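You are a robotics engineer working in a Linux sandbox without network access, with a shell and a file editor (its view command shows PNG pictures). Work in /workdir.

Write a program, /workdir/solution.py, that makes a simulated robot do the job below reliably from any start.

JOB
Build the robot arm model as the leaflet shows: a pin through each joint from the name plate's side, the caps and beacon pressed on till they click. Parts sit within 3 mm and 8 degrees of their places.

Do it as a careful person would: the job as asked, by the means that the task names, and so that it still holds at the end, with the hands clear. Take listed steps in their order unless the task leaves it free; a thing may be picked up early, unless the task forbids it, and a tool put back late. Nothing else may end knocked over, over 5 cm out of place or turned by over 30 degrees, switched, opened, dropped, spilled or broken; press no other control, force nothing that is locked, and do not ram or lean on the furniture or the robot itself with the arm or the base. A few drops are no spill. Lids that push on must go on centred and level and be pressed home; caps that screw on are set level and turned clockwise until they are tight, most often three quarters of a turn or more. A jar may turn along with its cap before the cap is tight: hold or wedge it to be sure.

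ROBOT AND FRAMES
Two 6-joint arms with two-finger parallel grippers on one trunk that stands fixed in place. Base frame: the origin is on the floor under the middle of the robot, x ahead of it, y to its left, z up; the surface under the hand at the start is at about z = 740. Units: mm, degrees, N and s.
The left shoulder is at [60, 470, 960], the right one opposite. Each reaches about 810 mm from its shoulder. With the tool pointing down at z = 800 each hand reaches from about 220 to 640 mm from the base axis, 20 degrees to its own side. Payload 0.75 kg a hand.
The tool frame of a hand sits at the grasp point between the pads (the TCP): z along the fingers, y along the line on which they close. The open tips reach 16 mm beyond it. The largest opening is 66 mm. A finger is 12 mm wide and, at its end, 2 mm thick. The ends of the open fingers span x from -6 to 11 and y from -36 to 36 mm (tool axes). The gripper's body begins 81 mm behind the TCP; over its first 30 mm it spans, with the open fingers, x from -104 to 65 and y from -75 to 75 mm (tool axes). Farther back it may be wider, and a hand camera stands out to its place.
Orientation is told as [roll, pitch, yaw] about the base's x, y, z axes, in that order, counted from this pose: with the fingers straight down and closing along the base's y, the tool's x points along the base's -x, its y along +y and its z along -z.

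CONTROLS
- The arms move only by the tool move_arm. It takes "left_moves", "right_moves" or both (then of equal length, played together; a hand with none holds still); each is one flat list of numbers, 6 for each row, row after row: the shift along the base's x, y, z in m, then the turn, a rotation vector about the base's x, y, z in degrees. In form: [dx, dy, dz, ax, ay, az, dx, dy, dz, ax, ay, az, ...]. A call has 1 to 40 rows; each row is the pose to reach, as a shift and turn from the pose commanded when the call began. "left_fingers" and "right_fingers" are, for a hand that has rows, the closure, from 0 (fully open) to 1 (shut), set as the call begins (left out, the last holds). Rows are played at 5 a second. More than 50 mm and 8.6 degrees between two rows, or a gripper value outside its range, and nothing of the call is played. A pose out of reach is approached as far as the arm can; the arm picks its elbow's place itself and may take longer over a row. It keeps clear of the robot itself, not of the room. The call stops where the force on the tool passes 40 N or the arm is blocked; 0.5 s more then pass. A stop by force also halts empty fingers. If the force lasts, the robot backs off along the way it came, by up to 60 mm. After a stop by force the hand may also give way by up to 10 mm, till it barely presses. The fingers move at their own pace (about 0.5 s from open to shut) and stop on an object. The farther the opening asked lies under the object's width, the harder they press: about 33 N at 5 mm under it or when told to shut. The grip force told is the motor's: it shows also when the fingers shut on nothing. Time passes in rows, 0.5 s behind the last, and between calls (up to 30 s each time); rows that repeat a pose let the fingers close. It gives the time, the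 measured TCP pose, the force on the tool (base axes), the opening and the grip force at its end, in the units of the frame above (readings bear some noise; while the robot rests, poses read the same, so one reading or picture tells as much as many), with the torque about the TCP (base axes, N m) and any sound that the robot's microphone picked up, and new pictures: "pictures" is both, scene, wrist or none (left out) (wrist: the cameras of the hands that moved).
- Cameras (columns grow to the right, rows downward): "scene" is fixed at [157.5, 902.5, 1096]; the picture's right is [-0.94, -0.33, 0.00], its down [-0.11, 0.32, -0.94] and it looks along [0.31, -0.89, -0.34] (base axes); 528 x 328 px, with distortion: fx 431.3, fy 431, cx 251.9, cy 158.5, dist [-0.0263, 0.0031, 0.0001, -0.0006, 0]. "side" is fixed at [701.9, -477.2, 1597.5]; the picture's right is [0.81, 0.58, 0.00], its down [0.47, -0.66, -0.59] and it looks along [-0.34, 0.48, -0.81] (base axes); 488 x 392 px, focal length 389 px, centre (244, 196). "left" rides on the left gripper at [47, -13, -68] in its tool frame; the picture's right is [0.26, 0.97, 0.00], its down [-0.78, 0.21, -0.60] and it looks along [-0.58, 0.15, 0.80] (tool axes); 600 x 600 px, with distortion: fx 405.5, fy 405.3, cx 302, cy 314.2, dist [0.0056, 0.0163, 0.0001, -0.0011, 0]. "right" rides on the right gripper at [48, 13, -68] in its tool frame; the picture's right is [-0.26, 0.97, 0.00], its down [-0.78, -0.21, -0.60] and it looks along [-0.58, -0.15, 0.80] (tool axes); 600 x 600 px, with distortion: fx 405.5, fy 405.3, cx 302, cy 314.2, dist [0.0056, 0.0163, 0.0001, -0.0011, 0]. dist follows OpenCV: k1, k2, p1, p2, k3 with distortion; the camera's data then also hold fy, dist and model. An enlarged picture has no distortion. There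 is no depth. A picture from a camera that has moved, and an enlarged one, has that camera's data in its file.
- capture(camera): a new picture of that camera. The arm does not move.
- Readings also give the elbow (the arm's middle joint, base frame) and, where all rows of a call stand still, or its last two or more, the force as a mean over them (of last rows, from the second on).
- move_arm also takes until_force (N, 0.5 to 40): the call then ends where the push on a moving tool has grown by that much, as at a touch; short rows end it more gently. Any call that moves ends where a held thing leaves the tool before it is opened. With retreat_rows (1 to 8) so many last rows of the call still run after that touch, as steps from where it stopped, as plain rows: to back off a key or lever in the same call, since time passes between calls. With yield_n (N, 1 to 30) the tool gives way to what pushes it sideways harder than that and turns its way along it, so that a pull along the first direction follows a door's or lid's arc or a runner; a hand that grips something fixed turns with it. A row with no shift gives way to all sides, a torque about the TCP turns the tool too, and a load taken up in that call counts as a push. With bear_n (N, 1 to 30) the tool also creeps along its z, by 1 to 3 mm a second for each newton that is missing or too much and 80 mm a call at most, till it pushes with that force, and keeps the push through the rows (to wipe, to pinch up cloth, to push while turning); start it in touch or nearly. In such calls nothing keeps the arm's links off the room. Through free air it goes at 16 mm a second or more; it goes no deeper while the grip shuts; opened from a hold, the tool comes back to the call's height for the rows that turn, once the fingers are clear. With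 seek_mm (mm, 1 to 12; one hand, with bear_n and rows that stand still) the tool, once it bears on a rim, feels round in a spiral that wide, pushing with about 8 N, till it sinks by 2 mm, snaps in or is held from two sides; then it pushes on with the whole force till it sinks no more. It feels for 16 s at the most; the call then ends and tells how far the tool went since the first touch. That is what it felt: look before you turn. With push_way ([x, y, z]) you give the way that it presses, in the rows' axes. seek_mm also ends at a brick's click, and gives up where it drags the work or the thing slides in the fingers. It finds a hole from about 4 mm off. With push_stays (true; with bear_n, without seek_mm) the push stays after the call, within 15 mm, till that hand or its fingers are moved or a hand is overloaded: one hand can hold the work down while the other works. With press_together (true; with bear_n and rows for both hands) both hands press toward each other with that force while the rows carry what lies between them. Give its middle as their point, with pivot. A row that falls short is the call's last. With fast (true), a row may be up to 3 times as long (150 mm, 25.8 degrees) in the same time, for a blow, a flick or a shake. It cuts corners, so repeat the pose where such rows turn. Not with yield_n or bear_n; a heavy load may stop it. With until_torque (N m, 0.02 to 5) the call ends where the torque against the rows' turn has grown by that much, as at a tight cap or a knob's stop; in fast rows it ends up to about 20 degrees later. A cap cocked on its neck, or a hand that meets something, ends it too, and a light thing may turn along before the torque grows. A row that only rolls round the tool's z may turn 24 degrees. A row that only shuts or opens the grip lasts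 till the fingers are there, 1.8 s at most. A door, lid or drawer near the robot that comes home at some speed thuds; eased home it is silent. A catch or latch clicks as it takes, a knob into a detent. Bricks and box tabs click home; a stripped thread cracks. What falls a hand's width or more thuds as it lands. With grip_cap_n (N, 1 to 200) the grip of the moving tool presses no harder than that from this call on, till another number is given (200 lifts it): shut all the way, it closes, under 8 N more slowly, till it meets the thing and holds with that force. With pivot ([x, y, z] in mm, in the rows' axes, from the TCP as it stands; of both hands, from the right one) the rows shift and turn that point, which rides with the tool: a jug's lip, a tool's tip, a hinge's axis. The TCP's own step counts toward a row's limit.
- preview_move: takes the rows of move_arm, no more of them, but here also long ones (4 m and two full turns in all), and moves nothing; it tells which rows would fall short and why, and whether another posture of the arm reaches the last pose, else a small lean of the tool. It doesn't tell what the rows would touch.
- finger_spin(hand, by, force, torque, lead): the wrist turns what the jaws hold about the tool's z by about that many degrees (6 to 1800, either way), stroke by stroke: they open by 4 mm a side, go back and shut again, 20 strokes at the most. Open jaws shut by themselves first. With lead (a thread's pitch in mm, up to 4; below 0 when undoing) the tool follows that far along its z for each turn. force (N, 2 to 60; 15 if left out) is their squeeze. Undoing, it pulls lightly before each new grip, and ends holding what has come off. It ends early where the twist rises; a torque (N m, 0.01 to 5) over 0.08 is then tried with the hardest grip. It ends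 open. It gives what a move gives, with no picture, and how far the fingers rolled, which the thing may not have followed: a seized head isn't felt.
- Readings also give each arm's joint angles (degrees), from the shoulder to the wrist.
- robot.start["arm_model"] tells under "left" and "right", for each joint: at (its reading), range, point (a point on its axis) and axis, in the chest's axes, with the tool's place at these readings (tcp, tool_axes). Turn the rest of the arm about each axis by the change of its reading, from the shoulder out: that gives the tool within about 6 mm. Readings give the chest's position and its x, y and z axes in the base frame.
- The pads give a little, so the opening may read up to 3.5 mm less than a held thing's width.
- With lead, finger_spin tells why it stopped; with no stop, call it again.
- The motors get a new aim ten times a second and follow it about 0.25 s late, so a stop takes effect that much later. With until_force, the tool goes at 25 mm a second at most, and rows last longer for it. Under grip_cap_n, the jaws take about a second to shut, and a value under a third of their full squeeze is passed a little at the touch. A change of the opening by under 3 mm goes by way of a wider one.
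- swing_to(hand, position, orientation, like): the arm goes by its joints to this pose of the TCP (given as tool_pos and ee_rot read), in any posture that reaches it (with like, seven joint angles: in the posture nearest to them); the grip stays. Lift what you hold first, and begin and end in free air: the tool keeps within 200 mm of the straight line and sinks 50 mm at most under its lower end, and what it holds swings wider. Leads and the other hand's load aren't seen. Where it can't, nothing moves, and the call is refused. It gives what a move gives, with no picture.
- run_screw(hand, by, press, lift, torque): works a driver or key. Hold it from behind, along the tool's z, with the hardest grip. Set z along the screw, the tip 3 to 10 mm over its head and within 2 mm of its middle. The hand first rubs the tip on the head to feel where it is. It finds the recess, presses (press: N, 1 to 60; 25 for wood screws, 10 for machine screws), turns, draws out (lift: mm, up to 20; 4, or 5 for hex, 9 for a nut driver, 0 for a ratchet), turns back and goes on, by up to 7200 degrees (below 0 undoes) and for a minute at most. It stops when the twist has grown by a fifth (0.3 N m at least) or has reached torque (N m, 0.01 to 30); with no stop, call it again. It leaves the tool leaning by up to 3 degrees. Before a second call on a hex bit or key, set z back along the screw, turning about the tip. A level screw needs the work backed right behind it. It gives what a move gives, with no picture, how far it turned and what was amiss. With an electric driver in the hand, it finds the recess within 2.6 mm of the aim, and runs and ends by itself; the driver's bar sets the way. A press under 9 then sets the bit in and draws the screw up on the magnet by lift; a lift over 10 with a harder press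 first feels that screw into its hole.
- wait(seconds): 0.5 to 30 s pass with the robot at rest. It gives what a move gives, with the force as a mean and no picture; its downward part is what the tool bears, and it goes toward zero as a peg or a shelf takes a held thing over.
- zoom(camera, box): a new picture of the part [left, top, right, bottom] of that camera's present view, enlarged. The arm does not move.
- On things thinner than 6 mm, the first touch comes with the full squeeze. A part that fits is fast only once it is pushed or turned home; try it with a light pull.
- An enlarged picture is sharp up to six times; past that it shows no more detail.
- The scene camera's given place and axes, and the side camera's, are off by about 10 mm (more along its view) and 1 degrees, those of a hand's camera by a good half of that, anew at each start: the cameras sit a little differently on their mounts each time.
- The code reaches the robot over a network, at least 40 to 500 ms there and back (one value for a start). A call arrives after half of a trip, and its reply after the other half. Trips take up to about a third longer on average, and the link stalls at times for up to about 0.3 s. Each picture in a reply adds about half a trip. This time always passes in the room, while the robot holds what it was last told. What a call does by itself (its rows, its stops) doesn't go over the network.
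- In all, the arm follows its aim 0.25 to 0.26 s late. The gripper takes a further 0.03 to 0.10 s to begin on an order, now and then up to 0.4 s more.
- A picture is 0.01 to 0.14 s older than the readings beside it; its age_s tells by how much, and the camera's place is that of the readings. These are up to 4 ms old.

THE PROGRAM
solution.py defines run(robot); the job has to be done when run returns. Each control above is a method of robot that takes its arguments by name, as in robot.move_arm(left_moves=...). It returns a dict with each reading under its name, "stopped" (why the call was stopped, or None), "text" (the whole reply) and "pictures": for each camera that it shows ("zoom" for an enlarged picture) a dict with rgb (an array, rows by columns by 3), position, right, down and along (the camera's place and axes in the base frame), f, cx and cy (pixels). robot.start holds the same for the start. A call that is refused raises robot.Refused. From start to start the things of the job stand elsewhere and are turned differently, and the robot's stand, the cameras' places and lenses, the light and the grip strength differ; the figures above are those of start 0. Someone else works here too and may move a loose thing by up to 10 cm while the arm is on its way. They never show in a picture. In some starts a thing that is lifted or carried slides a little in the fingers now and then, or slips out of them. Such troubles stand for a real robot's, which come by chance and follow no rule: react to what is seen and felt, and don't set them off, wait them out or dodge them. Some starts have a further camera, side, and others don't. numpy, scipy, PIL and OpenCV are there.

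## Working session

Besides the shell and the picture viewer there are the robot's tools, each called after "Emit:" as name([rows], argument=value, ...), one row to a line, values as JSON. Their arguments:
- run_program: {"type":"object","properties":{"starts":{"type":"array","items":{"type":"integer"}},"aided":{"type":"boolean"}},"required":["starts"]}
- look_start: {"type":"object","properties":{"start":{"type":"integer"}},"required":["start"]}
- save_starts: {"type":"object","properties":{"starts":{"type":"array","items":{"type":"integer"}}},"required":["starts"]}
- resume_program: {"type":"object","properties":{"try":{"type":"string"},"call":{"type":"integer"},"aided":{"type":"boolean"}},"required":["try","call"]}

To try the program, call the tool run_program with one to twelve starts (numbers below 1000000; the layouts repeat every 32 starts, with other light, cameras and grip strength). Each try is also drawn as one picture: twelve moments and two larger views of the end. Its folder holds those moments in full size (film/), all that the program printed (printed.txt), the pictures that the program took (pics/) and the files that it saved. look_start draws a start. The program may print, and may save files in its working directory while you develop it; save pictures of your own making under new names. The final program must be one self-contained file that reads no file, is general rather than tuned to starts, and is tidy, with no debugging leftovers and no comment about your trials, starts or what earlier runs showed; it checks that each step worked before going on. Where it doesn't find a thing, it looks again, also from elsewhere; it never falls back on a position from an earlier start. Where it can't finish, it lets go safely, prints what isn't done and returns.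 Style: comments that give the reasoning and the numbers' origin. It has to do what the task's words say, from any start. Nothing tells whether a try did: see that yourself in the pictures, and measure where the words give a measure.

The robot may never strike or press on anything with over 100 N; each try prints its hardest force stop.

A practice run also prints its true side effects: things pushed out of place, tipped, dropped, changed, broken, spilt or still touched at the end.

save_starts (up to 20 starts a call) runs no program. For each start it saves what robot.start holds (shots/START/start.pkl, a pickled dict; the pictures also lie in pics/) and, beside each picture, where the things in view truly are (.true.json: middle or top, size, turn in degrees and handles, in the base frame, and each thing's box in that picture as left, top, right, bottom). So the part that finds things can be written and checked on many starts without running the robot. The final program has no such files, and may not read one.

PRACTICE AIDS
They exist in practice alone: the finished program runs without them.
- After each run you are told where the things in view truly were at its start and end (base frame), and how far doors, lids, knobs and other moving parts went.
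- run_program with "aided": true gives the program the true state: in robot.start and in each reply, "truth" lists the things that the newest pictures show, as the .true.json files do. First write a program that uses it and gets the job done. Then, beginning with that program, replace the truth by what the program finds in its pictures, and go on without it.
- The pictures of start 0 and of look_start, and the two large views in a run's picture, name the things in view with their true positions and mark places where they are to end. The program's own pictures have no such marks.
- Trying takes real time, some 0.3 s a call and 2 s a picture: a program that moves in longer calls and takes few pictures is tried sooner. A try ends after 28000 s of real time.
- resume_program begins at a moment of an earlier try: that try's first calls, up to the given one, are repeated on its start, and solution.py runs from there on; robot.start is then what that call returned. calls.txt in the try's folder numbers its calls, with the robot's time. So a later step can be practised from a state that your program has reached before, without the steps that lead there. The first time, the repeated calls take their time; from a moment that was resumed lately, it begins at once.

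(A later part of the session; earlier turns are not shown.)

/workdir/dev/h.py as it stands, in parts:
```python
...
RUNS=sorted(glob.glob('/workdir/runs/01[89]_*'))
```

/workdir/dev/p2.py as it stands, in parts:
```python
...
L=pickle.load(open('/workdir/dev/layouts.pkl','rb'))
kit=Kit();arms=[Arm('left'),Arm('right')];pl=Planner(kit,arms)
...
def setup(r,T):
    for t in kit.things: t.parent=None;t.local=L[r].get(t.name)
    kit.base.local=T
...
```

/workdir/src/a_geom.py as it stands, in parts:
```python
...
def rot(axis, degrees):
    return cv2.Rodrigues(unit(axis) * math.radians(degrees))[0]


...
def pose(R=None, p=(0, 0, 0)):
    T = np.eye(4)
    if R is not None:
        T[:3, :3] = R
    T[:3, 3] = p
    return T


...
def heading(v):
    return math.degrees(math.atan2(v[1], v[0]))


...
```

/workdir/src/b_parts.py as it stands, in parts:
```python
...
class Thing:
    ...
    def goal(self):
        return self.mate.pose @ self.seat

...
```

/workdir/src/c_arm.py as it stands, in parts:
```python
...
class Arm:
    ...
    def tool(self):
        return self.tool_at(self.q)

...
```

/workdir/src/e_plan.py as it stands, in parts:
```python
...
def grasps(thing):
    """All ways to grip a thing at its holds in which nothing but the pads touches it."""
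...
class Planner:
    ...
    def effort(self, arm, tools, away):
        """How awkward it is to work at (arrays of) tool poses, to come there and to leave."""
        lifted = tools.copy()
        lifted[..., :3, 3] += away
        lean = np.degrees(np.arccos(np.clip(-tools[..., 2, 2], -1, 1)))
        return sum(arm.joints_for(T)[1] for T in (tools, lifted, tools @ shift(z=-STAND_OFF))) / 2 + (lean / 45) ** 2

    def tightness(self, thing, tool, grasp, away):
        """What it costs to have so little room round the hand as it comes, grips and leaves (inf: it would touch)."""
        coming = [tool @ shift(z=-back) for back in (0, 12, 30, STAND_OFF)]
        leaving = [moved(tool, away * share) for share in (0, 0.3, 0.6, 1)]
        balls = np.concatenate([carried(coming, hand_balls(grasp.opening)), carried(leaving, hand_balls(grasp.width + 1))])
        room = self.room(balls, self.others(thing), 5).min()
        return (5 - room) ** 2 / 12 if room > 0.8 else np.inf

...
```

```bash
cd /workdir; cat src/d_see.py
```

```text
from c_arm import *


# ----------------------------------------------------------------------------
# Seeing.  Colour tells roughly where a thing is; its pose comes from fitting
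# the edges of its shape to the steps in a picture.
# ----------------------------------------------------------------------------

SIZE = 600   # pixels a side, of a hand camera's picture and of an enlarged one
# Ranges of hue (degrees), saturation and value (percent), from shade to full light, after the cast is taken out.
COLOURS = {
    "green": [((120, 175), (42, 100), (6, 100))],
    "mint": [((105, 185), (9, 45), (25, 100))],
    "yellow": [((39, 68), (52, 100), (20, 100))],
    "orange": [((10, 42), (66, 100), (16, 100))],
    "red": [((340, 360), (50, 100), (14, 100)), ((0, 10), (50, 100), (14, 100))],
    "blue": [((200, 240), (50, 100), (12, 100))],
    "cream": [((34, 80), (4, 45), (22, 100)), ((0, 360), (0, 26), (90, 100))],
    "slate": [((190, 250), (13, 50), (8, 90))],
    "grey": [((0, 360), (0, 8), (20, 93)), ((170, 320), (0, 15), (20, 97))],
    "steel": [((0, 360), (0, 16), (20, 100))],
    "paper": [((0, 360), (0, 17), (42, 100))],
    "black": [((0, 360), (0, 100), (0, 14)), ((0, 360), (0, 30), (0, 30))],
}
TABLE_COLOUR = np.array([147.0, 120.0, 99.0])   # the table's median over many pictures
CELL = 4.0   # mm, of a map of the table
RANDOM = np.random.default_rng(0)


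def sample(image, uv):
    uv = uv.astype(np.float32)
    return cv2.remap(image, uv[..., 0], uv[..., 1], cv2.INTER_LINEAR, borderMode=cv2.BORDER_REPLICATE)


def drawn_from(covariance, count):
    """Random steps with this covariance; the first is no step at all."""
    values, vectors = np.linalg.eigh(covariance)
    return np.vstack([0 * values, RANDOM.normal(size=(count - 1, len(values))) * np.sqrt(np.abs(values)) @ vectors.T])


class Fit:
    """A thing's pose in a camera's frame, how well its edges match there (0 to 1), and how firmly they fix it."""

    def __init__(self, where, score=0.0, firmness=None):
        self.pose, self.score, self.firmness = where, score, firmness


class Picture:
    """A picture from a hand camera.  Poses in here are in the camera's frame."""

    def __init__(self, arm, shot):
        self.arm, self.width = arm, arm.width
        self.reading = arm.joints_for(camera_of(shot) @ inv(arm.told_mount))[0]   # the arm may have crept since its last reading
        self.f, self.centre = shot["f"], np.array([shot["cx"], shot["cy"]]) - 0.5
        rgb = cv2.GaussianBlur(shot["rgb"].astype(np.float32), (0, 0), 0.8)
        if arm.white is None:
            hue, saturation, value = cv2.cvtColor(rgb, cv2.COLOR_RGB2HSV).transpose(2, 0, 1)
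            wood = np.median(rgb[(hue > 8) & (hue < 48) & (saturation > 0.14) & (saturation < 0.6) & (value > 60)], axis=0)
            arm.white = (TABLE_COLOUR / wood / np.mean(TABLE_COLOUR / wood)).astype(np.float32)
        self.rgb = cv2.convertScaleAbs(rgb * arm.white)
        self.hsv = cv2.cvtColor(self.rgb, cv2.COLOR_RGB2HSV_FULL)
        self.clear = np.ones((SIZE, SIZE), np.uint8)   # where the view is not blocked by the hand's own fingers
        self.clear[:3], self.clear[-3:], self.clear[:, :3], self.clear[:, -3:] = 0, 0, 0, 0

    @property
    def pose(self):
        return self.arm.tool_at(self.reading + self.arm.offsets) @ self.arm.mount

    def expects(self, thing):
        return inv(self.arm.mount) @ thing.local if thing.parent is self.arm else inv(self.pose) @ thing.pose

    def project(self, points):
        return points[..., :2] / np.maximum(points[..., 2:], 5) * self.f + self.centre

    def blank(self, mask, solids, T, margin):
        """Clears the mask where the solids show, and `margin` pixels round them."""
        for solid in solids:
            points = apply(T, solid)
            if points[:, 2].min() > 5:
                outline = cv2.convexHull(np.round(self.project(points)).astype(np.int32))
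                cv2.fillConvexPoly(mask, outline, 0)
                cv2.polylines(mask, [outline], True, 0, int(2 * margin) + 1)

    def blank_fingers(self):
        self.blank(self.clear, fingers_at(self.width), inv(self.arm.mount), 2 + self.f / 300)

    def coloured(self, thing):
        mask = np.zeros((SIZE, SIZE), np.uint8)
        for ranges in sum((COLOURS[name] for name in thing.colours), []):
            low, high = np.round(np.transpose(ranges) * (255 / 360, 2.55, 2.55))
            mask |= cv2.inRange(self.hsv, tuple(low), tuple(high))
        return mask

    def edges(self, thing, T, others=None, most=260):
        """A thing's edge samples: their points, pixels, normals there (outward on outlines) and which are outlines.

        With `others` given, those hidden by these things or by the fingers or beyond the picture are left out.
        """
        shape = thing.shape
        index, outline = shape.visible_edges(inv(T)[:3, 3])
        points = apply(T, shape.edge[index])
        shown = points[:, 2] > 12
        if others is not None and len(index):
            shown &= sample(self.clear, self.project(points)[None])[0] > 0
            nearer = points - 1.5 * unit(points)   # so that what a thing rests on does not hide it
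            for other, where in others:
                shown[shown] = ~other.shape.hides(inv(where)[:3, 3], apply(inv(where), nearer[shown]), 0.2)
        keep = np.flatnonzero(shown)
        keep = keep[np.linspace(0, len(keep) - 1, min(most, len(keep))).astype(int)]
        index, outline, points = index[keep], outline[keep], points[keep]
        normal = np.cross(points, shape.edge_way[index] @ T[:3, :3].T)
        normal *= np.where((normal * ((shape.face1 + shape.face2)[index] @ T[:3, :3].T)).sum(1) < 0, -1, 1)[:, None]
        return points, self.project(points), unit(normal[:, :2]), outline, shown.mean() if len(shown) else 0.0

    def slopes(self, T, points, normal):
        """How far (pixels) each edge sample moves along its normal for steps of the thing in its own axes."""
        push = self.f * np.c_[normal, -(normal * points[:, :2]).sum(1) / points[:, 2]] / points[:, 2:]
        return np.c_[push @ T[:3, :3], np.radians(np.cross(points - T[:3, 3], push)) @ T[:3, :3]]

    def steps_across(self, colour, uv, normal, outline, reach):
        """The four likeliest steps in the picture across each edge sample: their offsets and strengths."""
        k = np.arange(-reach - 3, reach + 4)
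        line = uv[:, None] + normal[:, None] * k[:, None]
        aside = 1.5 * (normal[:, ::-1] * (1, -1))[:, None]
        left, middle, right = (sample(self.rgb, line + s * aside).astype(np.float32) for s in (-1, 0, 1))
        profile = (left + middle + right) / 3
        rise = norm(profile[:, 3:-1] - profile[:, 1:-3])
        before, here, after = rise[:, :-2], rise[:, 1:-1], rise[:, 2:]
        peak = (here >= before) & (here > after) & (here > 0.8 * norm(right - left)[:, 3:-3]) & (sample(self.clear, line)[:, 3:-3] > 0)
        grain = 3 + 0.03 * profile[:, 3:-3].max(2)
        own = sample(colour, line) > 0
        inside, outside = own[:, :-6] | own[:, 1:-5], own[:, 6:]
        strength = peak * here ** 2 / (here ** 2 + grain ** 2) * np.where(inside, 1, 0.3) * np.where(outside == outline[:, None], 0.6, 1)
        offset = k[3:-3] + np.clip(0.5 * (before - after) / np.minimum(before - 2 * here + after, -1e-3), -0.5, 0.5)
        best = np.argsort(-strength * (1 - 0.3 * np.abs(offset) / reach), axis=1)[:, :4]
        return np.take_along_axis(offset, best, 1), np.take_along_axis(strength, best, 1)

    def fit(self, thing, T, expected, doubt, reach, others):
        """Draws a pose onto the edges found within `reach` pixels, weighed against the expected pose and its doubt."""
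        colour = self.coloured(thing)
        scale = self.f / max(apply(T, thing.shape.middle)[2], 40)
        fine = math.hypot(0.9, 0.2 * scale)   # a right edge lies within a pixel and the 0.2 mm that a shape may be off
        # Blur and glare swell or shrink an outline, which would pass for distance: that is a seventh unknown.
        trust = np.diag(np.full(7, (3 / fine) ** 2))
        trust[:6, :6] = np.linalg.inv(doubt)
        for stage, span in enumerate(np.geomspace(max(reach, 3 * fine), 3 * fine, 3)):
            points, uv, normal, outline, share = self.edges(thing, T, others)
            if len(points) < 12:
                return Fit(T)
            offset, strength = self.steps_across(colour, uv, normal, outline, int(span) + 1)
            J, away = np.c_[self.slopes(T, points, normal), outline], np.r_[own_step(expected, T), 0]
            # Samples of one edge err together, so that a whole shape counts like some forty free ones.
            worth = np.where(outline, 1.0, 0.3)
            worth *= 40 * share / worth.sum()
            # Parallel edges make false fits, so the first stage sets out from several poses at once.
            steps = drawn_from(np.linalg.inv(trust + J.T @ J / len(J) * (4 / span) ** 2), 1 if stage else 16)
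            for blur in np.geomspace(max(span / 3.5, fine), max(span / 10, fine), 6):
                match = strength * np.exp(-0.5 * ((offset - (steps @ J.T)[..., None]) / blur) ** 2)
                weight = match / (match.sum(2, keepdims=True) + 0.2) * worth[:, None] / blur ** 2
                firmness = (J.T * weight.sum(2)[:, None]) @ J
                steps = np.linalg.solve(firmness + trust, ((weight * offset).sum(2) @ J - trust @ away)[..., None])[..., 0]
            scores = match.max(2) @ worth / worth.sum() - 0.003 * (((away + steps) @ trust) * (away + steps)).sum(1)
            best = scores.argmax()
            T = stepped(T, steps[best, :6])
        F = firmness[best]
        return Fit(T, scores[best], F[:6, :6] - np.outer(F[6, :6], F[6, :6]) / (F[6, 6] + trust[6, 6]))

    def search(self, thing, poses, reach):
        """Slides each pose over a small copy of the picture by up to `reach` pixels; returns them, best match first."""
        middle = apply(poses[0], thing.shape.middle)
        centre, scale = self.project(middle), min(1.5, 32 * middle[2] / (self.f * thing.shape.radius))
        r = int(reach * scale) + 1
        half = r + 48
        grid = centre + np.stack(np.meshgrid(*[np.arange(-half, half + 1) / scale] * 2), -1)
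        image = np.sqrt(sample(cv2.GaussianBlur(self.rgb, (0, 0), 0.45 / scale), grid).astype(np.float32) + 4) * 16
        dx, dy = cv2.Sobel(image, -1, 1, 0), cv2.Sobel(image, -1, 0, 1)
        edge = cv2.Canny(dx.astype(np.int16), dy.astype(np.int16), 18, 30, L2gradient=True) > 0
        facing = 0.5 * np.arctan2(2 * (dx * dy).sum(2), (dx * dx - dy * dy).sum(2))
        colour, clear = cv2.GaussianBlur(self.coloured(thing), (0, 0), 0.7 / scale), sample(self.clear, grid) > 0
        maps = []
        for a in np.arange(16) * math.pi / 8:
            far = cv2.distanceTransform((~(edge & clear & (np.abs(np.cos(facing - a)) > 0.92))).astype(np.uint8), cv2.DIST_L2, 3)
            inside = sample(colour, grid - np.array([math.cos(a), math.sin(a)]) * 2 / scale)
            maps.append(np.where(clear, np.clip(1.15 - far / 2.6, 0, 1) * np.minimum(60 + 1.5 * inside, 255), 90).astype(np.uint8))
        windows = np.lib.stride_tricks.sliding_window_view(np.array(maps), (2 * r + 1, 2 * r + 1), axis=(1, 2))
        found = []
        for T in poses:
            T = turned_about(T, turn_onto(apply(T, thing.shape.middle), middle), np.zeros(3))
            _, uv, normal, outline, _ = self.edges(thing, T, most=130)
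            u, v = np.clip(np.round((uv - centre) * scale) + 48, 0, 96).astype(int).T
            bins = np.round(np.arctan2(normal[:, 1], normal[:, 0]) * 8 / math.pi).astype(int) % 16
            hits = windows[bins, v, u]
            total = hits.sum(0, dtype=np.int32) + hits[outline].sum(0, dtype=np.int32)
            at = centre + (np.array(np.unravel_index(total.argmax(), total.shape))[::-1] - r) / scale
            way = np.r_[(at - self.centre) / self.f, 1]
            found.append((total.max() / (1 + len(u) + outline.sum()), moved(T, way * middle[2] - middle)))
        return [T for _, T in sorted(found, key=lambda f: -f[0])]


class Belief:
    """One Kalman filter for the poses of all things, the arms' joint offsets and the cameras' places on the hands.

    Every thing fitted in a picture thus also calibrates the arm that took it, and what a hand holds, what it
    aims at and the hand itself end up right relative to each other, which is all that a fit needs.
    """

    log=[]#DEV
    SURE = 0.45   # edges that match at least this well are the thing's own

    def __init__(self, kit, arms):
        self.things = kit.things
        members = kit.things + [m for arm in arms for m in (arm, (arm, "usual"), (arm, "mount"), arm.jaws)]
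        self.slot = {member: slice(6 * k, 6 * k + 6) for k, member in enumerate(members)}
        self.P = np.zeros((6 * len(members),) * 2)
        self.posture = {arm: np.full(6, 1e4) for arm in arms}
        for arm in arms:
            self.put(arm.jaws, arm, arm.tool, 0.1, 0.05)
            self.doubt_calibration(arm)

    def reset(self, member, covariance):
        s = self.slot[member]
        self.P[s], self.P[:, s] = 0, 0
        self.P[s, s] = covariance

    def doubt_calibration(self, arm):
        self.reset((arm, "usual"), np.diag([0.8, 0.7, 0.9, 3, 1.8, 4]) ** 2)
        self.reset((arm, "mount"), np.diag([4, 4, 5, 0.7, 0.7, 0.7]) ** 2)

    def put(self, thing, parent, where, mm, degrees, frame=None):
        """Sets a thing's pose anew, with a doubt as for `shake`."""
        thing.parent, thing.local = parent, inv(parent.pose) @ where if parent else where
        self.reset(thing, 0)
        self.shake(thing, mm, degrees, frame)

    def shake(self, thing, mm, degrees, frame=None):
        """Allows that a thing has moved so much, along and about a frame's axes (else the robot's, at its middle)."""
        frame = pose(p=thing.middle) if frame is None else frame
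        spread = lever(inv(thing.pose) @ frame) * np.r_[np.broadcast_to(mm, 3), np.broadcast_to(degrees, 3)]
        self.P[self.slot[thing], self.slot[thing]] += spread @ spread.T

    def visit(self, arm, reading):
        """A tenth of a degree of each offset changes with posture: what is known of that part fades as the arm moves."""
        keep = math.exp(-norm(reading - self.posture[arm]) / 40)
        self.posture[arm] = reading
        now, usual = self.slot[arm], self.slot[arm, "usual"]
        arm.offsets = keep * arm.offsets + (1 - keep) * arm.usual
        self.P[now] = keep * self.P[now] + (1 - keep) * self.P[usual]
        self.P[:, now] = keep * self.P[:, now] + (1 - keep) * self.P[:, usual]
        self.P[now, now] += (1 - keep ** 2) * 0.13 ** 2 * np.eye(6)

    def levers(self, picture, thing):
        """How the thing's pose in the picture changes with each number in the filter."""
        arm, seen = picture.arm, picture.expects(thing)
        G = np.zeros((6, len(self.P)))
        G[:, self.slot[thing]], G[:, self.slot[arm, "mount"]] = np.eye(6), -lever(inv(seen))
        if thing.parent is not arm:
            back = inv(thing.pose)
            for link in thing.chain[1:]:
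                G[:, self.slot[link]] = lever(back @ link.pose) @ (link.own_steps(link.q) if isinstance(link, Arm) else np.eye(6))
            G[:, self.slot[arm]] = -lever(inv(arm.mount @ seen)) @ arm.own_steps(picture.reading + arm.offsets)
        return G

    def correct(self, change):
        for member, s in self.slot.items():
            if isinstance(member, Arm):
                member.offsets, member.usual = member.offsets + change[s], member.usual + change[self.slot[member, "usual"]]
                member.mount = stepped(member.mount, change[self.slot[member, "mount"]])
            elif isinstance(member, Thing) and member.known:
                member.local = stepped(member.local, change[s])

    def learn(self, picture, thing, fit):
        for _ in range(2):   # large corrections are not quite linear
            G = self.levers(picture, thing)
            shared = self.P @ G.T
            self.correct(shared @ np.linalg.solve(G @ shared, own_step(picture.expects(thing), fit.pose)))
        self.P -= shared @ np.linalg.solve(np.eye(6) + fit.firmness @ G @ shared, fit.firmness) @ shared.T
        self.P = (self.P + self.P.T) / 2

    def in_the_way(self, picture, thing, where):
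        """The other things that may hide part of this one, with their poses."""
        middle, near = apply(where, thing.shape.middle), []
        for other in self.things:
            if other.known and other is not thing and thing is not picture.arm.jaws:
                T = picture.expects(other)
                centre = apply(T, other.shape.middle)
                share = np.clip(centre @ middle / (middle @ middle), 0, 1)
                if norm(centre - share * middle) < other.shape.radius + thing.shape.radius:
                    near.append((other, T))
        return near

    def share_shown(self, picture, thing):
        where = picture.expects(thing)
        middle = apply(where, thing.shape.middle)
        size = picture.f * thing.shape.radius / max(middle[2], 5)
        if middle[2] < 15 or np.abs(picture.project(middle) - SIZE / 2).max() > SIZE / 2 + size:
            return 0.0
        return picture.edges(thing, where, self.in_the_way(picture, thing, where))[4]

    def match(self, picture, thing, start=None):
        """The best fit of a thing in a picture, within what is in doubt."""
        expected, G = picture.expects(thing), self.levers(picture, thing)
        doubt, others = G @ self.P @ G.T, self.in_the_way(picture, thing, expected)
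        points, _, normal, _, _ = picture.edges(thing, expected, [])
        if not len(points):
            return Fit(expected)
        J = picture.slopes(expected, points, normal)
        reach = 3 * math.sqrt(np.quantile(((J @ doubt) * J).sum(1), 0.8))
        near = 6 + 0.15 * min(picture.f * thing.shape.radius / points[:, 2].mean(), 200)
        starts = [expected if start is None else start]
        if reach > near and start is None:
            starts += picture.search(thing, [stepped(expected, s) for s in drawn_from(doubt, 30)], min(reach, 200))[:3]
        return max((picture.fit(thing, T, expected, doubt, min(reach, near), others) for T in starts), key=lambda f: f.score)

    def observe(self, picture, thing, least=0.2):
        """Looks for a thing where it should be, and learns from it.  Returns the score, None if too little shows."""
        self.visit(picture.arm, picture.reading)
        if self.share_shown(picture, thing) < least:
            return None
        fit = self.match(picture, thing)
        if fit.score > self.SURE:
            self.learn(picture, thing, fit)
        return fit.score

    def colour_map(self, thing, pictures, height):
        """Points over the table, and how often each shows a thing's colour where no known thing accounts for it."""
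        grid = np.stack(np.broadcast_arrays(np.arange(185, 900, CELL)[:, None], np.arange(-590, 550, CELL), height), -1)
        votes, views = np.zeros((2,) + grid.shape[:2], np.float32)
        for picture in pictures:
            free, colour = picture.clear.copy(), picture.coloured(thing)
            for other in self.things:
                if other.known and other is not thing:
                    where = picture.expects(other)
                    margin = 2 * picture.f / max(norm(where[:3, 3]), 50)
                    if other.mate or "paper" in other.colours:
                        picture.blank(free, other.shape.solids, where, margin)
                    else:   # parts may lie on a tray or on the base
                        beside = np.full_like(colour, 255)
                        picture.blank(beside, other.shape.solids, where, margin)
                        colour &= beside | ~picture.coloured(other)
            uv = picture.project(apply(inv(picture.pose), grid))
            shown = sample(free, uv)
            views += shown
            votes += shown * (sample(colour, uv) > 127)
        return grid, votes / (views + 0.5)

    def find_leaflet(self, leaflet, pictures):
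        """Its top is lost against the wall, but its foot is a step from wood to paper of known length."""
        grid, paper = self.colour_map(leaflet, pictures, TABLE)
        cells = np.stack(np.meshgrid(*[np.arange(-250, 251, CELL)] * 2, indexing="ij"), -1)
        matches = {}
        for yaw in range(-50, 51, 2):
            back, aside = np.moveaxis(cells @ rot(Z, yaw)[:2, :2], -1, 0)
            near = (np.abs(back) < 20) & (np.abs(aside) < 245)
            sheet = near & (back > 0) & (np.abs(aside) < 212)
            matches[yaw] = cv2.filter2D(paper, -1, sheet / sheet.sum() - (near & ~sheet) / (near & ~sheet).sum())
        yaw = max(matches, key=lambda a: matches[a].max())
        if matches[yaw].max() > 0.3:
            self.put(leaflet, None, pose(rot(Z, yaw), grid.reshape(-1, 3)[matches[yaw].argmax()]), 4, 1)
        return leaflet.known

    def spots(self, thing, pictures):
        """Where a thing may lie, by its colour; likeliest first."""
        grid, share = self.colour_map(thing, pictures, apply(thing.lying(thing.rests[0], (0, 0)), thing.shape.middle)[2])
        radius = thing.shape.radius / CELL
        # A thing stands out from what is round it: a wide patch of its colour counts for little.
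        share = cv2.GaussianBlur(share, (0, 0), 0.4 * radius) - 0.8 * cv2.GaussianBlur(share, (0, 0), 1.2 * radius)
        share[:2], share[-2:], share[:, :2], share[:, -2:] = 1, 1, 1, 1   # walls and floor peak at the border
        peaks = (share == cv2.dilate(share, np.ones((int(radius) | 3,) * 2))) & (share > 0.01) & (share < 1)
        return grid[peaks][np.argsort(-share[peaks])]

    def guesses(self, thing, picture, spot, mm, degrees):
        """Fits of a thing near a spot on the table, in each way that it can lie."""
        self.visit(picture.arm, picture.reading)
        camera = picture.pose
        eye, size = camera[:3, 3], picture.f * thing.shape.radius / max(apply(inv(camera), spot)[2], 50)
        for rest in thing.rests:
            same = sum(angle(rest @ T[:3, :3] @ rest.T @ Z, Z) < 1 for T in thing.twins)
            poses = [thing.lying(rot(Z, yaw) @ rest, spot) for yaw in np.arange(0, 360 / same, 10)]
            for T in camera @ picture.search(thing, inv(camera) @ poses, 0.8 * size + 4)[:3]:
                ray = apply(T, thing.shape.middle) - eye
                middle = eye + ray * (apply(poses[0], thing.shape.middle) - eye)[2] / ray[2]
                self.put(thing, None, thing.lying(T[:3, :3], middle), (15, 15, mm), (degrees, degrees, 15))
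                yield self.match(picture, thing, picture.expects(thing))

    def find(self, thing, pictures, mm=4, degrees=7):
        """Looks for a thing all over the table, allowing it so much height and tilt.  Returns whether it was found."""
        best = self.SURE, None, None
        for spot in self.spots(thing, pictures)[:6]:
            self.put(thing, None, thing.lying(thing.rests[0], spot), 0, 0)
            around = spot + np.c_[arc(thing.shape.radius), np.zeros(36)] * [[[0.5]], [[0.9]]]
            worth = {p: sample(p.clear, p.project(apply(inv(p.pose), around))).mean() ** 3 * self.share_shown(p, thing)
                     * p.f / norm(p.pose[:3, 3] - spot) for p in pictures}
            views = [p for p in sorted(worth, key=worth.get)[:-4:-1] if worth[p] > 0.3 * max(worth.values())]
            for fit in sorted(self.guesses(thing, views[0], spot, mm, degrees), key=lambda f: -f.score)[:3] if views else ():
                if fit.score > best[0] - 0.1:
                    self.put(thing, None, views[0].pose @ fit.pose, 2.5, 3)
                    score = np.mean([fit.score] + [self.match(p, thing).score for p in views[1:]])
                    score *= min(1, 0.5 + self.share_shown(views[0], thing))
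                    self.log.append((thing.name,spot,views[0],fit,score))#DEV
                    best = max(best, (score, thing.pose, views), key=lambda b: b[0])
            if best[0] > 0.72:
                break
        self.score = best[0]#DEV
        _, where, views = best
        if not views:
            thing.local = None
        elif thing.mate:
            self.put(thing, None, where, 3, 4)
        else:   # the base and the trays lie flat, which tells the arms where the table is
            self.put(thing, None, thing.lying(rot(Z, heading(where[:, 0])), apply(where, thing.shape.middle)), (30, 30, 0.1), (0.05, 0.05, 6))
        for picture in views or ():
            self.observe(picture, thing)
        return thing.known
```

```bash
cd /workdir; cat src/e_plan.py; cat dev/p2.py dev/h.py dev/v2.py dev/build.py dev/rep.py dev/sv.py
```

```text
from d_see import *


# ----------------------------------------------------------------------------
# Planning: which hand takes a part, how, and by what way.
# ----------------------------------------------------------------------------

def packed(xs, ys, zs, radius):
    """Balls (x, y, z, radius) that fill a box, corners included."""
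    spans = [np.linspace(a + 0.6 * radius, b - 0.6 * radius, math.ceil((b - a) / radius / 1.3)) for a, b in (xs, ys, zs)]
    return np.array([(*centre, radius) for centre in itertools.product(*spans)])


def finger_balls():
    balls = list(packed((-28, 26), (8, 38), (-81, -48), 12))
    for share in np.linspace(0, 1, 14) ** 1.3:
        a, b, d, c = FINGER[:4] + (FINGER[4:] - FINGER[:4]) * share
        for p, q in ((a, b), (b, c), (c, d), (d, a)):
            balls += [(*point, 2 * share) for point in np.linspace(p, q, int(norm(q - p) / (3 + 5 * share)) + 1, endpoint=False)]
    return np.array(balls)


# The fingers' rail, the wrist, the motor's housing and the camera, in tool axes.
BODY_BALLS = np.vstack([packed((-30, 30), (-75, 75), (-115, -81), 15), packed((-35, 35), (-35, 35), (-225, -115), 30),
                        packed((-104, -30), (-25, 25), (-160, -95), 18), packed((30, 66), (-35, 35), (-110, -58), 13)])
FINGER_BALLS = finger_balls()
PAD = 2.5          # the pads' middle, along the tool's x
STAND_OFF = 70.0   # from this far back along its fingers a hand has a good view of what it is to grip
SPARE = 15.0       # the fingers open this much wider than what they are to grip


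def hand_balls(width):
    return np.vstack([BODY_BALLS] + [(FINGER_BALLS + (0, width / 2, 0, 0)) * (1, s, 1, 1) for s in (1, -1)])


def skin(thing):
    """A thing's edges as balls."""
    points = thing.shape.edge[::max(1, len(thing.shape.edge) // 250)]
    return np.c_[points, np.zeros(len(points))]


def carried(poses, balls):
    """The balls at each of the poses."""
    poses = np.asarray(poses)
    centres = balls[:, :3] @ np.swapaxes(poses[..., :3, :3], -1, -2) + poses[..., None, :3, 3]
    return np.concatenate([centres, np.broadcast_to(balls[:, 3:], centres.shape[:-1] + (1,))], -1)


def facing(arm, eye, target, roll=0.0):
    """The tool pose that has the camera at `eye` and the target in the free part of its picture, above the fingertips."""
    R = rot(Z, heading(eye - arm.shoulder) + roll) @ np.diag([-1.0, 1, -1])
    R = turn_onto(R @ (-0.23, 0.06 * arm.side, 1), target - eye) @ R
    return pose(R, eye - R @ arm.design_mount[:3, 3])


class Grasp:
    def __init__(self, tool, width, cost):
        self.tool, self.width, self.cost = tool, width, cost   # the tool's pose in the thing's frame
        self.opening = min(width + SPARE, OPEN)


@functools.cache
def grasps(thing):
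    """All ways to grip a thing at its holds in which nothing but the pads touches it."""
    found = []
    for point, line, width, cost in thing.holds:
        shut, opened = hand_balls(width + 1.5), hand_balls(min(width + SPARE, OPEN))
        for way, turn, reach in itertools.product((1,) if thing.round else (1, -1), range(0, 360, 10), (5, 9, 13)):
            R = turn_onto(Y, way * line) @ rot(Y, turn)
            T = pose(R, point - R @ (PAD, 0, reach))
            balls = np.vstack([carried(T, shut), carried(T @ shift(z=-20), opened)])
            if (thing.shape.distance(balls[:, :3], 31) > balls[:, 3]).all():
                found.append(Grasp(T, width, cost + (reach / 13) ** 2))   # the very tips hold least well
    return found


class Station:
    """A pose in which a thing is picked up or let go, and the straight way by which it leaves or comes."""

    def __init__(self, where, away=50 * Z):
        self.pose, self.away = where, away


class Leg:
    """One carry: an arm and its grasp, the tool's poses at both ends, and the station where it ends."""

    def __init__(self, arm, grasp, first, last, station):
        self.arm, self.grasp, self.first, self.last, self.station = arm, grasp, first, last, station


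class Planner:
    def __init__(self, kit, arms):
        self.kit, self.arms = kit, arms

    def others(self, *ignored):
        """All that is in the way, but for these things and what they carry."""
        return [t for t in self.kit.things if t.known and not any(link in ignored for link in t.chain)]

    def room(self, balls, things, enough=20.0):
        """The least distance of each set of balls from the table, the walls, the robot's platform and the things."""
        points, radius = balls[..., :3].reshape(-1, 3), balls[..., 3].ravel()
        x, y, z = points.T
        far = np.minimum.reduce([z - TABLE, 915 - x, y + 605, np.maximum(x - 178, z - 842), radius + enough])
        for thing in things:
            near = np.flatnonzero(((points - thing.middle) ** 2).sum(1) < (thing.shape.radius + radius + enough) ** 2)
            if len(near):
                inside = apply(inv(thing.pose), points[near])
                far[near] = np.minimum(far[near], thing.shape.distance(inside, enough + radius[near].max()))
        return (far - radius).reshape(balls.shape[:-1]).min(-1)

    def arm_balls(self, arm, path, width):
        """Forearm, hand and load of an arm along a path of joint angles."""
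        elbow, wrist, tools = arm.frames(path)
        balls = np.vstack([BODY_BALLS, hand_balls(width)[len(BODY_BALLS)::3]] + ([carried(arm.held.local, skin(arm.held)[::3])] if arm.held else []))
        link = np.stack([np.c_[wrist + (elbow - wrist) * share, np.full(len(path), 45.0)] for share in np.linspace(0, 1, 7)], 1)
        return np.concatenate([carried(tools, balls), link], 1)

    def arm_room(self, arm, path, width):
        balls = self.arm_balls(arm, path, width)
        other = self.arms[arm is self.arms[0]]
        theirs = self.arm_balls(other, other.q[None], other.width)[0]
        apart = [(cdist(ours[:, :3], theirs[:, :3]) - ours[:, 3:] - theirs[:, 3]).min() for ours in balls]
        return np.minimum(self.room(balls, self.others(*self.arms)), apart)

    def route(self, arm, goal, width):
        """Joint angles by which an arm gets to a pose, clear of everything.  Tipping the shoulder back lifts the hand."""
        start, (end, awkward) = arm.q, arm.joints_for(goal, 4)
        if np.isinf(awkward):
            raise Trouble(f"the {arm.name} arm does not reach there")
        ends = self.arm_room(arm, np.array([start, end]), width)
        places = arm.tool_at([start, end])[:, :3, 3]

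        @functools.cache
        def free(a, b):
            path = np.linspace(a, b, int(np.abs(np.subtract(b, a)) @ (10, 10, 7, 3, 4, 2) / 22) + 2)
            away = cdist(arm.tool_at(path)[:, :3, 3], places)
            return (self.arm_room(arm, path, width) > np.minimum((ends - 1 + 0.1 * away).min(1), 18)).all()

        def lifted(q, by, drawn_in):
            return np.clip(q + by * np.array([0, -1 - drawn_in, 1.4 * drawn_in, 0, 0, 0]), LOWEST, HIGHEST) if by else q

        for drawn_in in (0, 0.7):
            for a, b in sorted(itertools.product((0, 6, 13, 22, 34), repeat=2), key=sum):
                corners = [tuple(q) for q in (start, lifted(start, a, drawn_in), lifted(end, b, drawn_in), end)]
                if all(p == q or free(p, q) for p, q in zip(corners, corners[1:])):
                    return np.array(list(dict.fromkeys(corners)))
        raise Trouble(f"the {arm.name} arm finds no free way there")

    def viewpoint(self, point, distance, arms, unlike=(), side=None):
        """An arm and a pose from which it sees a point: if given, from that side, and not from where `unlike` looked."""
        choices = []
        for arm, bearing, height, roll in itertools.product(arms, range(0, 360, 30), (35, 50, 65, 80), (-60, -20, 20, 60)):
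            way = rot(Z, bearing) @ rot(Y, -height) @ X
            T = facing(arm, point + distance * way, point, roll)
            q, awkward = arm.joints_for(T)
            alike = sum(3 * math.exp(-angle(way, eye - point) / 25) for eye in unlike)
            choices.append((awkward + alike + (angle(way, Z if side is None else side) / 35) ** 2 + norm(q - arm.q) / 100, arm, q, T, way))
        for cost, arm, q, T, way in sorted(choices, key=lambda c: c[0]):
            sight = point + np.linspace(45, distance, 20)[:, None] * way
            if cost < np.inf and self.arm_room(arm, q[None], OPEN)[0] > 18 and self.room(np.c_[sight, np.zeros(20)], self.others(arm)) > 5:
                return arm, T
        raise Trouble("no hand gets a view of the place")

    def effort(self, arm, tools, away):
        """How awkward it is to work at (arrays of) tool poses, to come there and to leave."""
        lifted = tools.copy()
        lifted[..., :3, 3] += away
        lean = np.degrees(np.arccos(np.clip(-tools[..., 2, 2], -1, 1)))
        return sum(arm.joints_for(T)[1] for T in (tools, lifted, tools @ shift(z=-STAND_OFF))) / 2 + (lean / 45) ** 2

    def tightness(self, thing, tool, grasp, away):
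        """What it costs to have so little room round the hand as it comes, grips and leaves (inf: it would touch)."""
        coming = [tool @ shift(z=-back) for back in (0, 12, 30, STAND_OFF)]
        leaving = [moved(tool, away * share) for share in (0, 0.3, 0.6, 1)]
        balls = np.concatenate([carried(coming, hand_balls(grasp.opening)), carried(leaving, hand_balls(grasp.width + 1))])
        room = self.room(balls, self.others(thing), 5).min()
        return (5 - room) ** 2 / 12 if room > 0.8 else np.inf

    def free_stations(self, thing, keep_off=()):
        """Poses in which a thing can be laid down on free parts of the table."""
        grid = np.array(list(itertools.product(range(250, 680, 25), range(-450, 451, 25), [TABLE + 3])))
        things = self.others(thing)
        taken = np.vstack([carried(t.pose, skin(t))[:, :2] for t in things] + list(keep_off))
        free = cKDTree(taken).query(grid[:, :2])[0] > max(thing.shape.radius + 8, 40)
        for t in things:
            free &= t.shape.distance(apply(inv(t.pose), grid)) > 0
        grid = grid[free]
        # Where both arms reach, and where each works best.
        wanted = [(400, 0), (520, 0), (300, 170), (300, -170), (430, 330), (430, -330)]
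        spots = {tuple(grid[norm(grid[:, :2] - spot).argmin()]) for spot in wanted if len(grid)}
        yaws = range(0, 360, 360 if thing.round else 20)
        return [Station(thing.lying(rot(Z, yaw) @ rest, spot)) for spot in spots for rest in thing.rests[:thing.steady] for yaw in yaws]

    def carry(self, thing, ends, stops=(), arms=None):
        """The best series of carries that takes a thing to one of the ends, laying it down at stops where need be.

        Reach is worked out for all grasps at all stations; room is checked only for those that the best series uses.
        """
        stations, options = [Station(thing.pose), *stops, *ends], grasps(thing)
        own = thing.twins[:, None] @ np.array([g.tool for g in options])
        lowest = np.vstack([BODY_BALLS, np.c_[np.vstack(fingers_at(OPEN / 2)), np.zeros(16)]])
        cost = np.full((len(stations), 2) + own.shape[:2], np.inf, np.float32)   # by station, arm, twin and grasp
        for s, station in enumerate(stations):
            tools = station.pose @ own
            clear = (tools[..., 2, :3] @ lowest[:, :3].T - lowest[:, 3]).min(-1) + tools[..., 2, 3] > TABLE - 1
            for a, arm in enumerate(self.arms):
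                if arm in (arms or self.arms):
                    cost[s, a][clear] = self.effort(arm, tools[clear], station.away)
        cost += np.array([g.cost / 2 for g in options], np.float32)
        least, checked, first_end = cost.min(2), set(), 1 + len(stops)
        for _ in range(1500):
            # What it costs to finish from each station, with no carry more, with one, with two and with three.
            left = [np.where(np.arange(len(stations)) >= first_end, 0, np.inf).astype(np.float32)]
            for _ in range(3 if stops else 1):
                holding = (least + left[-1][:, None, None]).min(0)
                left.append(np.minimum(left[0], (least + holding).min((1, 2)) + 3))
            if np.isinf(left[-1][0]):
                break
            legs, s, sound = [], 0, True
            while s < first_end:
                total = least[s] + least + left[-2 - len(legs)][:, None, None]
                total[0] = np.inf
                after, a, g = np.unravel_index(total.argmin(), total.shape)
                tools = []
                for k in (s, after):
                    twin = cost[k, a, :, g].argmin()
                    tools.append(stations[k].pose @ own[twin, g])
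                    if (k, twin, g) not in checked:
                        checked.add((k, twin, g))
                        cost[k, :, twin, g] += self.tightness(thing, tools[-1], options[g], stations[k].away)
                        least[k], sound = cost[k].min(1), False
                legs.append(Leg(self.arms[a], options[g], *tools, stations[after]))
                s = after
            if sound:
                return legs, left[-1][0] - 3
        return [], np.inf

    def way_to_seat(self, thing):
        seat = [Station(thing.goal, thing.goal[:3, 2] * (thing.depth + 25))]
        direct = self.carry(thing, seat)
        return direct if direct[1] < 7 else min(direct, self.carry(thing, seat, self.free_stations(thing)), key=lambda c: c[1])
from h import *
L=pickle.load(open('/workdir/dev/layouts.pkl','rb'))
kit=Kit();arms=[Arm('left'),Arm('right')];pl=Planner(kit,arms)
order=[kit.ring,kit.cube,kit.shoulder,kit.motor,kit.upper_arm,kit.pins[0],kit.caps[0],kit.forearm,kit.pins[1],kit.caps[1],kit.weight,kit.head,kit.pins[2],kit.caps[2],*kit.fingers,kit.beacon,kit.name_plate]
def setup(r,T):
    for t in kit.things: t.parent=None;t.local=L[r].get(t.name)
    kit.base.local=T
def desc(legs): return ' + '.join(f"{l.arm.name[0]} w{l.grasp.width:.0f} lean {angle(l.first[:3,2],-Z):.0f}>{angle(l.last[:3,2],-Z):.0f}" for l in legs)
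if __name__=='__main__':
  setup(RUNS[int(sys.argv[1])],pose(rot(Z,float(sys.argv[4])),(float(sys.argv[2]),float(sys.argv[3]),740)))
  for t in order:
    if t.known:
        t0=time.time();n=len(grasps(t));t1=time.time();legs,c=pl.way_to_seat(t);print(t.name,n,f'{t1-t0:.1f} {time.time()-t1:.1f}s cost {c:.1f}',desc(legs))
    t.parent,t.local=t.mate,t.seat
import sys,pickle,glob,time,json
sys.path.insert(0,'/workdir/src')
import importlib
globals().update(vars(importlib.import_module(sorted(glob.glob('/workdir/src/*.py'))[-1].split('/')[-1][:-3])))
np.set_printoptions(precision=2,suppress=True,linewidth=200)
def sheet(ims,out='/workdir/pics/l1.png',cols=3,size=None):
    if size: ims=[cv2.resize(i,(size,size),interpolation=cv2.INTER_AREA) for i in ims]
    ims=ims+[ims[0]*0]*(-len(ims)%cols);cv2.imwrite(out,np.vstack([np.hstack(ims[i:i+cols]) for i in range(0,len(ims),cols)])[...,::-1])
def overlay(B,p,things):
    im=p.rgb.copy()
    for t in things:
        if t.known and B.share_shown(p,t)>0:
            T=p.expects(t)
            for u,v in np.round(p.edges(t,T,B.in_the_way(p,t,T),400)[1]).astype(int): im[v,u]=(255,0,255)
    return im
def survey_data(run):
    L=pickle.load(open(run+'/log.pkl','rb'));arms={n:Arm(n) for n in('left','right')};P=[];truth={}
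    for e in L:
        a=arms[e['arm']];a.reading=e['reading'];a.width=e['width'];P.append(Picture(a,{**e['shot'],'rgb':cv2.imdecode(e['shot']['rgb'],1)}))
        for t in e['truth'] or []: truth[t['name'],tuple(t['centre'])]=t
    return list(arms.values()),P,list(truth.values())
RUNS=sorted(glob.glob('/workdir/runs/01[89]_*'))
from h import *
NM={'base':'model base','ring':'pale green base ring','cube':'yellow cube','shoulder':'green shoulder','motor':'model motor','upper arm':'cream upper arm','forearm':'green forearm','counterweight':'steel counterweight','gripper head':'cream gripper head','beacon':'beacon','name plate':'name plate','pin':'joint pin','cap':'pin cap','finger':'orange finger'}
def err(t,tr):
    n=NM.get(t.name) or NM.get(t.name.split()[-1]);c=[x for x in tr if n and n in x['name']]
    if not c or not t.known: return None
    x=min(c,key=lambda x:norm(t.middle-x['centre']));return t.middle-x['centre']
IMS=[]
def go(r,show):
    arms,P,tr=survey_data(r);kit=Kit();B=Belief(kit,arms);t0=time.time();print(r)
    for a in arms:
        p=[p for p in P if p.arm is a][0];B.observe(p,a.jaws)
    for p in P: p.blank_fingers()
    print(B.find(kit.base,P[:1],15,5),B.score)
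    for k in range(1):
        if k:
            for a in arms: B.doubt_calibration(a);B.posture[a]=np.full(6,1e4);B.observe([p for p in P if p.arm is a][0],a.jaws)
            B.put(kit.base,None,kit.base.pose,(50,50,.1),(.05,.05,20))
        print(np.array([B.observe(p,kit.base,.4) or 0 for p in P]))
    out=[]
    print(B.find_leaflet(kit.leaflet,P),kit.leaflet.pose[:2,3],heading(kit.leaflet.pose[:,0]),end=' ')
    for t in [kit.finger_tray,kit.pin_tray,*kit.cradles,kit.shoulder,kit.forearm,kit.upper_arm,kit.head,kit.ring,kit.cube,kit.beacon,kit.motor,kit.weight]:
        if t in kit.cradles and not kit.cradles[t][0].known: continue
        if t in kit.cradles: tray,T=kit.cradles[t];B.put(t,tray,tray.pose@T,1,2);B.score=0
        else: B.find(t,P)
        sc=[B.observe(p,t,.4) for p in P] if t.known else [0];sc=[s for s in sc if s is not None] or [0]
        out.append((t,B.score,np.median(sc),min(sc)))
    print('base',err(kit.base,tr),'time',round(time.time()-t0))
    print('; '.join(f"{t.name[:6]} {a*100:.0f}/{b*100:.0f}/{c*100:.0f}"+(f" e{norm(err(t,tr)):.1f}" if err(t,tr) is not None else '') for t,a,b,c in out if t not in kit.cradles))
    if show: IMS.extend(overlay(B,P[i],kit.things) for i in show);sheet(IMS)
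    return B,P,kit
if __name__=='__main__':
  for i in sys.argv[1].split(','): go(RUNS[int(i)],[int(v) for v in sys.argv[2:]])
"""usage: build.py [extra.py ...]  -> concatenates src/*.py (+ extras) into solution.py"""
import glob,re,sys,os
os.chdir('/workdir')
out=''
for f in sorted(glob.glob('src/*.py'))+sys.argv[1:]:
    s=open(f).read();s=re.sub(r'^from [a-z]_\w+ import \*\n','',s,flags=re.M);out+=('\n\n' if out else '')+s.strip('\n')+'\n'
open('solution.py','w').write(out);compile(out,'solution.py','exec');print(len(out.split('\n')),'lines')
class F:
    def __init__(s,p): s.p='/workdir/'+p;s.t=open(s.p).read()
    def __enter__(s): return s
    def __call__(s,a,b):
        if s.t.count(a)!=1: print('!!!! NO UNIQUE MATCH',s.t.count(a),a[:80])
        else: s.t=s.t.replace(a,b)
    def span(s,a,b,new):
        i=s.t.index(a);j=s.t.index(b,i+1) if b else len(s.t);s.t=s.t[:i]+new+s.t[j:]
    def __exit__(s,*a): open(s.p,'w').write(s.t)
def facing(arm, eye, target, roll=0.0):
    look = unit(np.asarray(target, float) - eye)
    R = rot(Z, heading(eye - arm.shoulder) + roll) @ np.diag([-1.0, 1, -1])
    R = turn_onto(R @ (-0.23, 0.06 * arm.side, 1), look) @ R
    return pose(R, eye - R @ arm.design_mount[:3, 3])
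SURVEY = [((280, 130, 1170), (380, 20, 740), 50), ((250, 70, 1090), (400, -20, 740), 85), ((420, 190, 1110), (420, 0, 740), -40),
          ((300, 120, 1170), (640, 0, 790), 50), ((440, 300, 1140), (600, 330, 740), 15), ((400, 260, 1160), (450, 260, 740), -60),
          ((330, 230, 1170), (430, 220, 740), 40), ((280, 350, 1170), (330, 350, 740), 30)]
```

View /workdir/start0/pics/000_side.png

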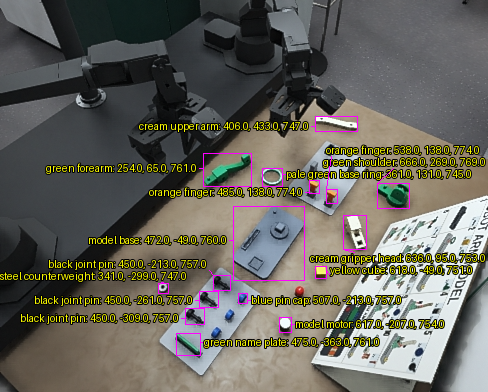

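```bash
cd /workdir; ls pics runs; ls runs/003*/ runs/003*/pics | head -40
```

```text
pics:
l1.png
l2.png
l3.png
l4.png
sides.png

runs:
003_start0
004_start0
005_start0
006_start0
006_start12
006_start27
007_start0
008_start0
008_start2
009_start0
010_start0
011_start0
012_start1
012_start2
012_start3
012_start5
013_start1
013_start2
014_start1
015_start0
016_start0
017_start1
017_start12
017_start17
017_start22
017_start27
017_start28
017_start3
017_start5
018_start1
019_start12
019_start17
019_start27
019_start28
019_start3
019_start5
runs/003_start0/:
calls.txt
film
film.png
pics
printed.txt
solution.py

runs/003_start0/pics:
000_left.json
000_left.png
000_right.json
000_right.png
000_scene.json
000_scene.png
000_side.json
000_side.png
001_right.json
001_right.png
002_zoom.json
002_zoom.png
```

```bash
cd /workdir; ls runs/003_start0/pics runs/004_start0/pics | grep -v json | tr '\n' ' '; python - <<'E'
import cv2,glob
for f in sorted(glob.glob('runs/00[34]_start0/pics/*zoom.png')): print(f,cv2.imread(f).shape)
E
```

```text
runs/003_start0/pics: 000_left.png 000_right.png 000_scene.png 000_side.png 001_right.png 002_zoom.png  runs/004_start0/pics: 000_left.png 000_right.png 000_scene.png 000_side.png 002_zoom.png 003_zoom.png 004_zoom.png 005_zoom.png 006_zoom.png 007_zoom.png 008_zoom.png 009_zoom.png 010_zoom.png 011_zoom.png 013_right.png 014_zoom.png 015_zoom.png 016_right.png 017_zoom.png runs/003_start0/pics/002_zoom.png (600, 600, 3)
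runs/004_start0/pics/002_zoom.png (600, 600, 3)
runs/004_start0/pics/003_zoom.png (600, 600, 3)
runs/004_start0/pics/004_zoom.png (600, 600, 3)
runs/004_start0/pics/005_zoom.png (600, 600, 3)
runs/004_start0/pics/006_zoom.png (600, 600, 3)
runs/004_start0/pics/007_zoom.png (600, 600, 3)
runs/004_start0/pics/008_zoom.png (600, 600, 3)
runs/004_start0/pics/009_zoom.png (600, 600, 3)
runs/004_start0/pics/010_zoom.png (600, 600, 3)
runs/004_start0/pics/011_zoom.png (600, 600, 3)
runs/004_start0/pics/014_zoom.png (600, 600, 3)
runs/004_start0/pics/015_zoom.png (600, 600, 3)
runs/004_start0/pics/017_zoom.png (600, 600, 3)
```

View /workdir/runs/003_start0/pics/002_zoom.png

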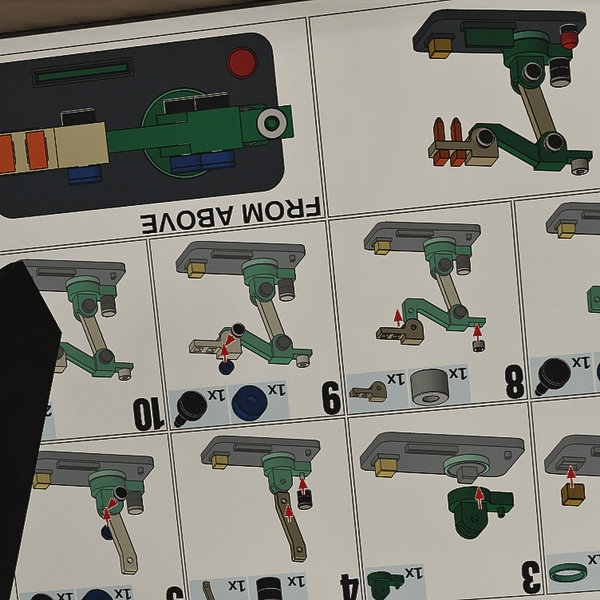

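```bash
cd /workdir/dev; cat > p3.py <<'E'
from p2 import *
setup(RUNS[int(sys.argv[1])],pose(rot(Z,float(sys.argv[4])),(float(sys.argv[2]),float(sys.argv[3]),740)))
print('pin tray',kit.pin_tray.pose[:2,3],heading(kit.pin_tray.pose[:,0]),'finger tray',kit.finger_tray.pose[:2,3],heading(kit.finger_tray.pose[:,0]))
for t in order:
    if t in (kit.caps[0],kit.name_plate):
        G=grasps(t);own=t.twins[:,None]@np.array([g.tool for g in G]);print(t.name,len(G),t.pose[:3,3],t.pose[:3,2],t.goal[:3,3],t.goal[:3,2])
        for a in arms:
            e1=pl.effort(a,t.pose@own,50*Z);e2=pl.effort(a,t.goal@own,t.goal[:3,2]*30)
            ok=np.isfinite(e1.min(0))&np.isfinite(e2.min(0))
            print(a.name,np.isfinite(e1).sum(),np.isfinite(e2).sum(),ok.sum())
            for g in np.flatnonzero(ok)[::5]:
                k1,k2=e1[:,g].argmin(),e2[:,g].argmin()
                print('  ',G[g].tool[:3,2],round(e1[k1,g],1),round(e2[k2,g],1),pl.tightness(t,t.pose@own[k1,g],G[g],50*Z),pl.tightness(t,t.goal@own[k2,g],G[g],t.goal[:3,2]*30))
    t.parent,t.local=t.mate,t.seat
E
python p3.py 3 290 0 0; python - <<'E'
import sys;sys.path.insert(0,'/workdir/dev')
from p2 import *
for r in RUNS:
    print(r[-8:],*[f"{n[:6]} {L[r][n][:2,3].round()} {heading(L[r][n][:,0]):.0f}" for n in ('base','pin tray','finger tray','leaflet')])
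E
```

```text
pin tray [ 476.28 -253.21] 16.355292412490996 finger tray [512.89 136.89] -0.03242934042033369
shoulder cap 108 [ 511.89 -192.74  756.82] [0.96 0.27 0.01] [290.   14.6 804. ] [ 0.  1. -0.]
left 0 858 0
right 640 740 63
   [0. 0. 1.] 7.4 5.5 inf inf
   [0.17 0.   0.98] 5.1 3.9 inf inf
   [0.5  0.   0.87] 2.2 1.8 inf inf
   [0.77 0.   0.64] 1.0 0.9 inf inf
   [0.87 0.   0.5 ] 0.6 0.5 inf inf
   [0.98 0.   0.17] 0.1 0.0 1.1682128152880507 inf
   [ 0.98  0.   -0.17] 0.1 0.4 inf inf
   [-0.98  0.   -0.17] 2.0 2.1 inf inf
   [-0.98  0.    0.17] 0.2 0.0 inf inf
   [-0.87  0.    0.5 ] 0.6 0.5 inf inf
   [-0.77  0.    0.64] 1.0 0.9 inf inf
   [-0.5   0.    0.87] 2.3 1.8 inf inf
   [-0.17  0.    0.98] 5.2 3.9 inf inf
name plate 216 [ 527.82 -344.76  746.2 ] [0.03 0.03 1.  ] [352.2 -46.1 754. ] [0. 0. 1.]
left 0 102 0
right 36 144 36
   [ 0.5   0.   -0.87] 3.8 0.4 1.4123800793932129 inf
   [ 0.34  0.   -0.94] 0.2 0.2 0.0 inf
   [ 0.  0. -1.] 0.0 0.0 0.0 inf
   [-0.34  0.   -0.94] 1.0 0.2 0.40717330164583987 inf
   [-0.5  -0.   -0.87] 3.5 0.4 0.0 inf
   [-0.17 -0.   -0.98] 0.0 0.0 0.0 inf
   [ 0.17  0.   -0.98] 0.1 0.0 0.40457412889823985 inf
   [ 0.34  0.   -0.94] 1.6 0.2 0.0 inf
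8_start1 base [302. -53.] 58 pin tr [ 385. -260.] 2 finger [489. 144.] -0 leafle [681.  58.] 4
_start12 base [531. -99.] -144 pin tr [ 454. -341.] -0 finger [531.  38.] -2 leafle [681. -30.] -12
_start17 base [610.   5.] -142 pin tr [ 423. -278.] 5 finger [510. 138.] 0 leafle [709. -30.] 0
_start27 base [532.  -5.] -163 pin tr [ 476. -253.] 16 finger [513. 137.] -0 leafle [717. -38.] 0
_start28 base [507. -75.] -85 pin tr [ 442. -323.] 3 finger [400.  58.] -7 leafle [709. -94.] 2
9_start3 base [519. -14.] -179 pin tr [ 347. -253.] 28 finger [529. 163.] 2 leafle [709. -26.] 0
9_start5 base [477.   8.] -93 pin tr [ 508. -259.] -12 finger [502. 153.] -3 leafle [705. -30.] 0
```

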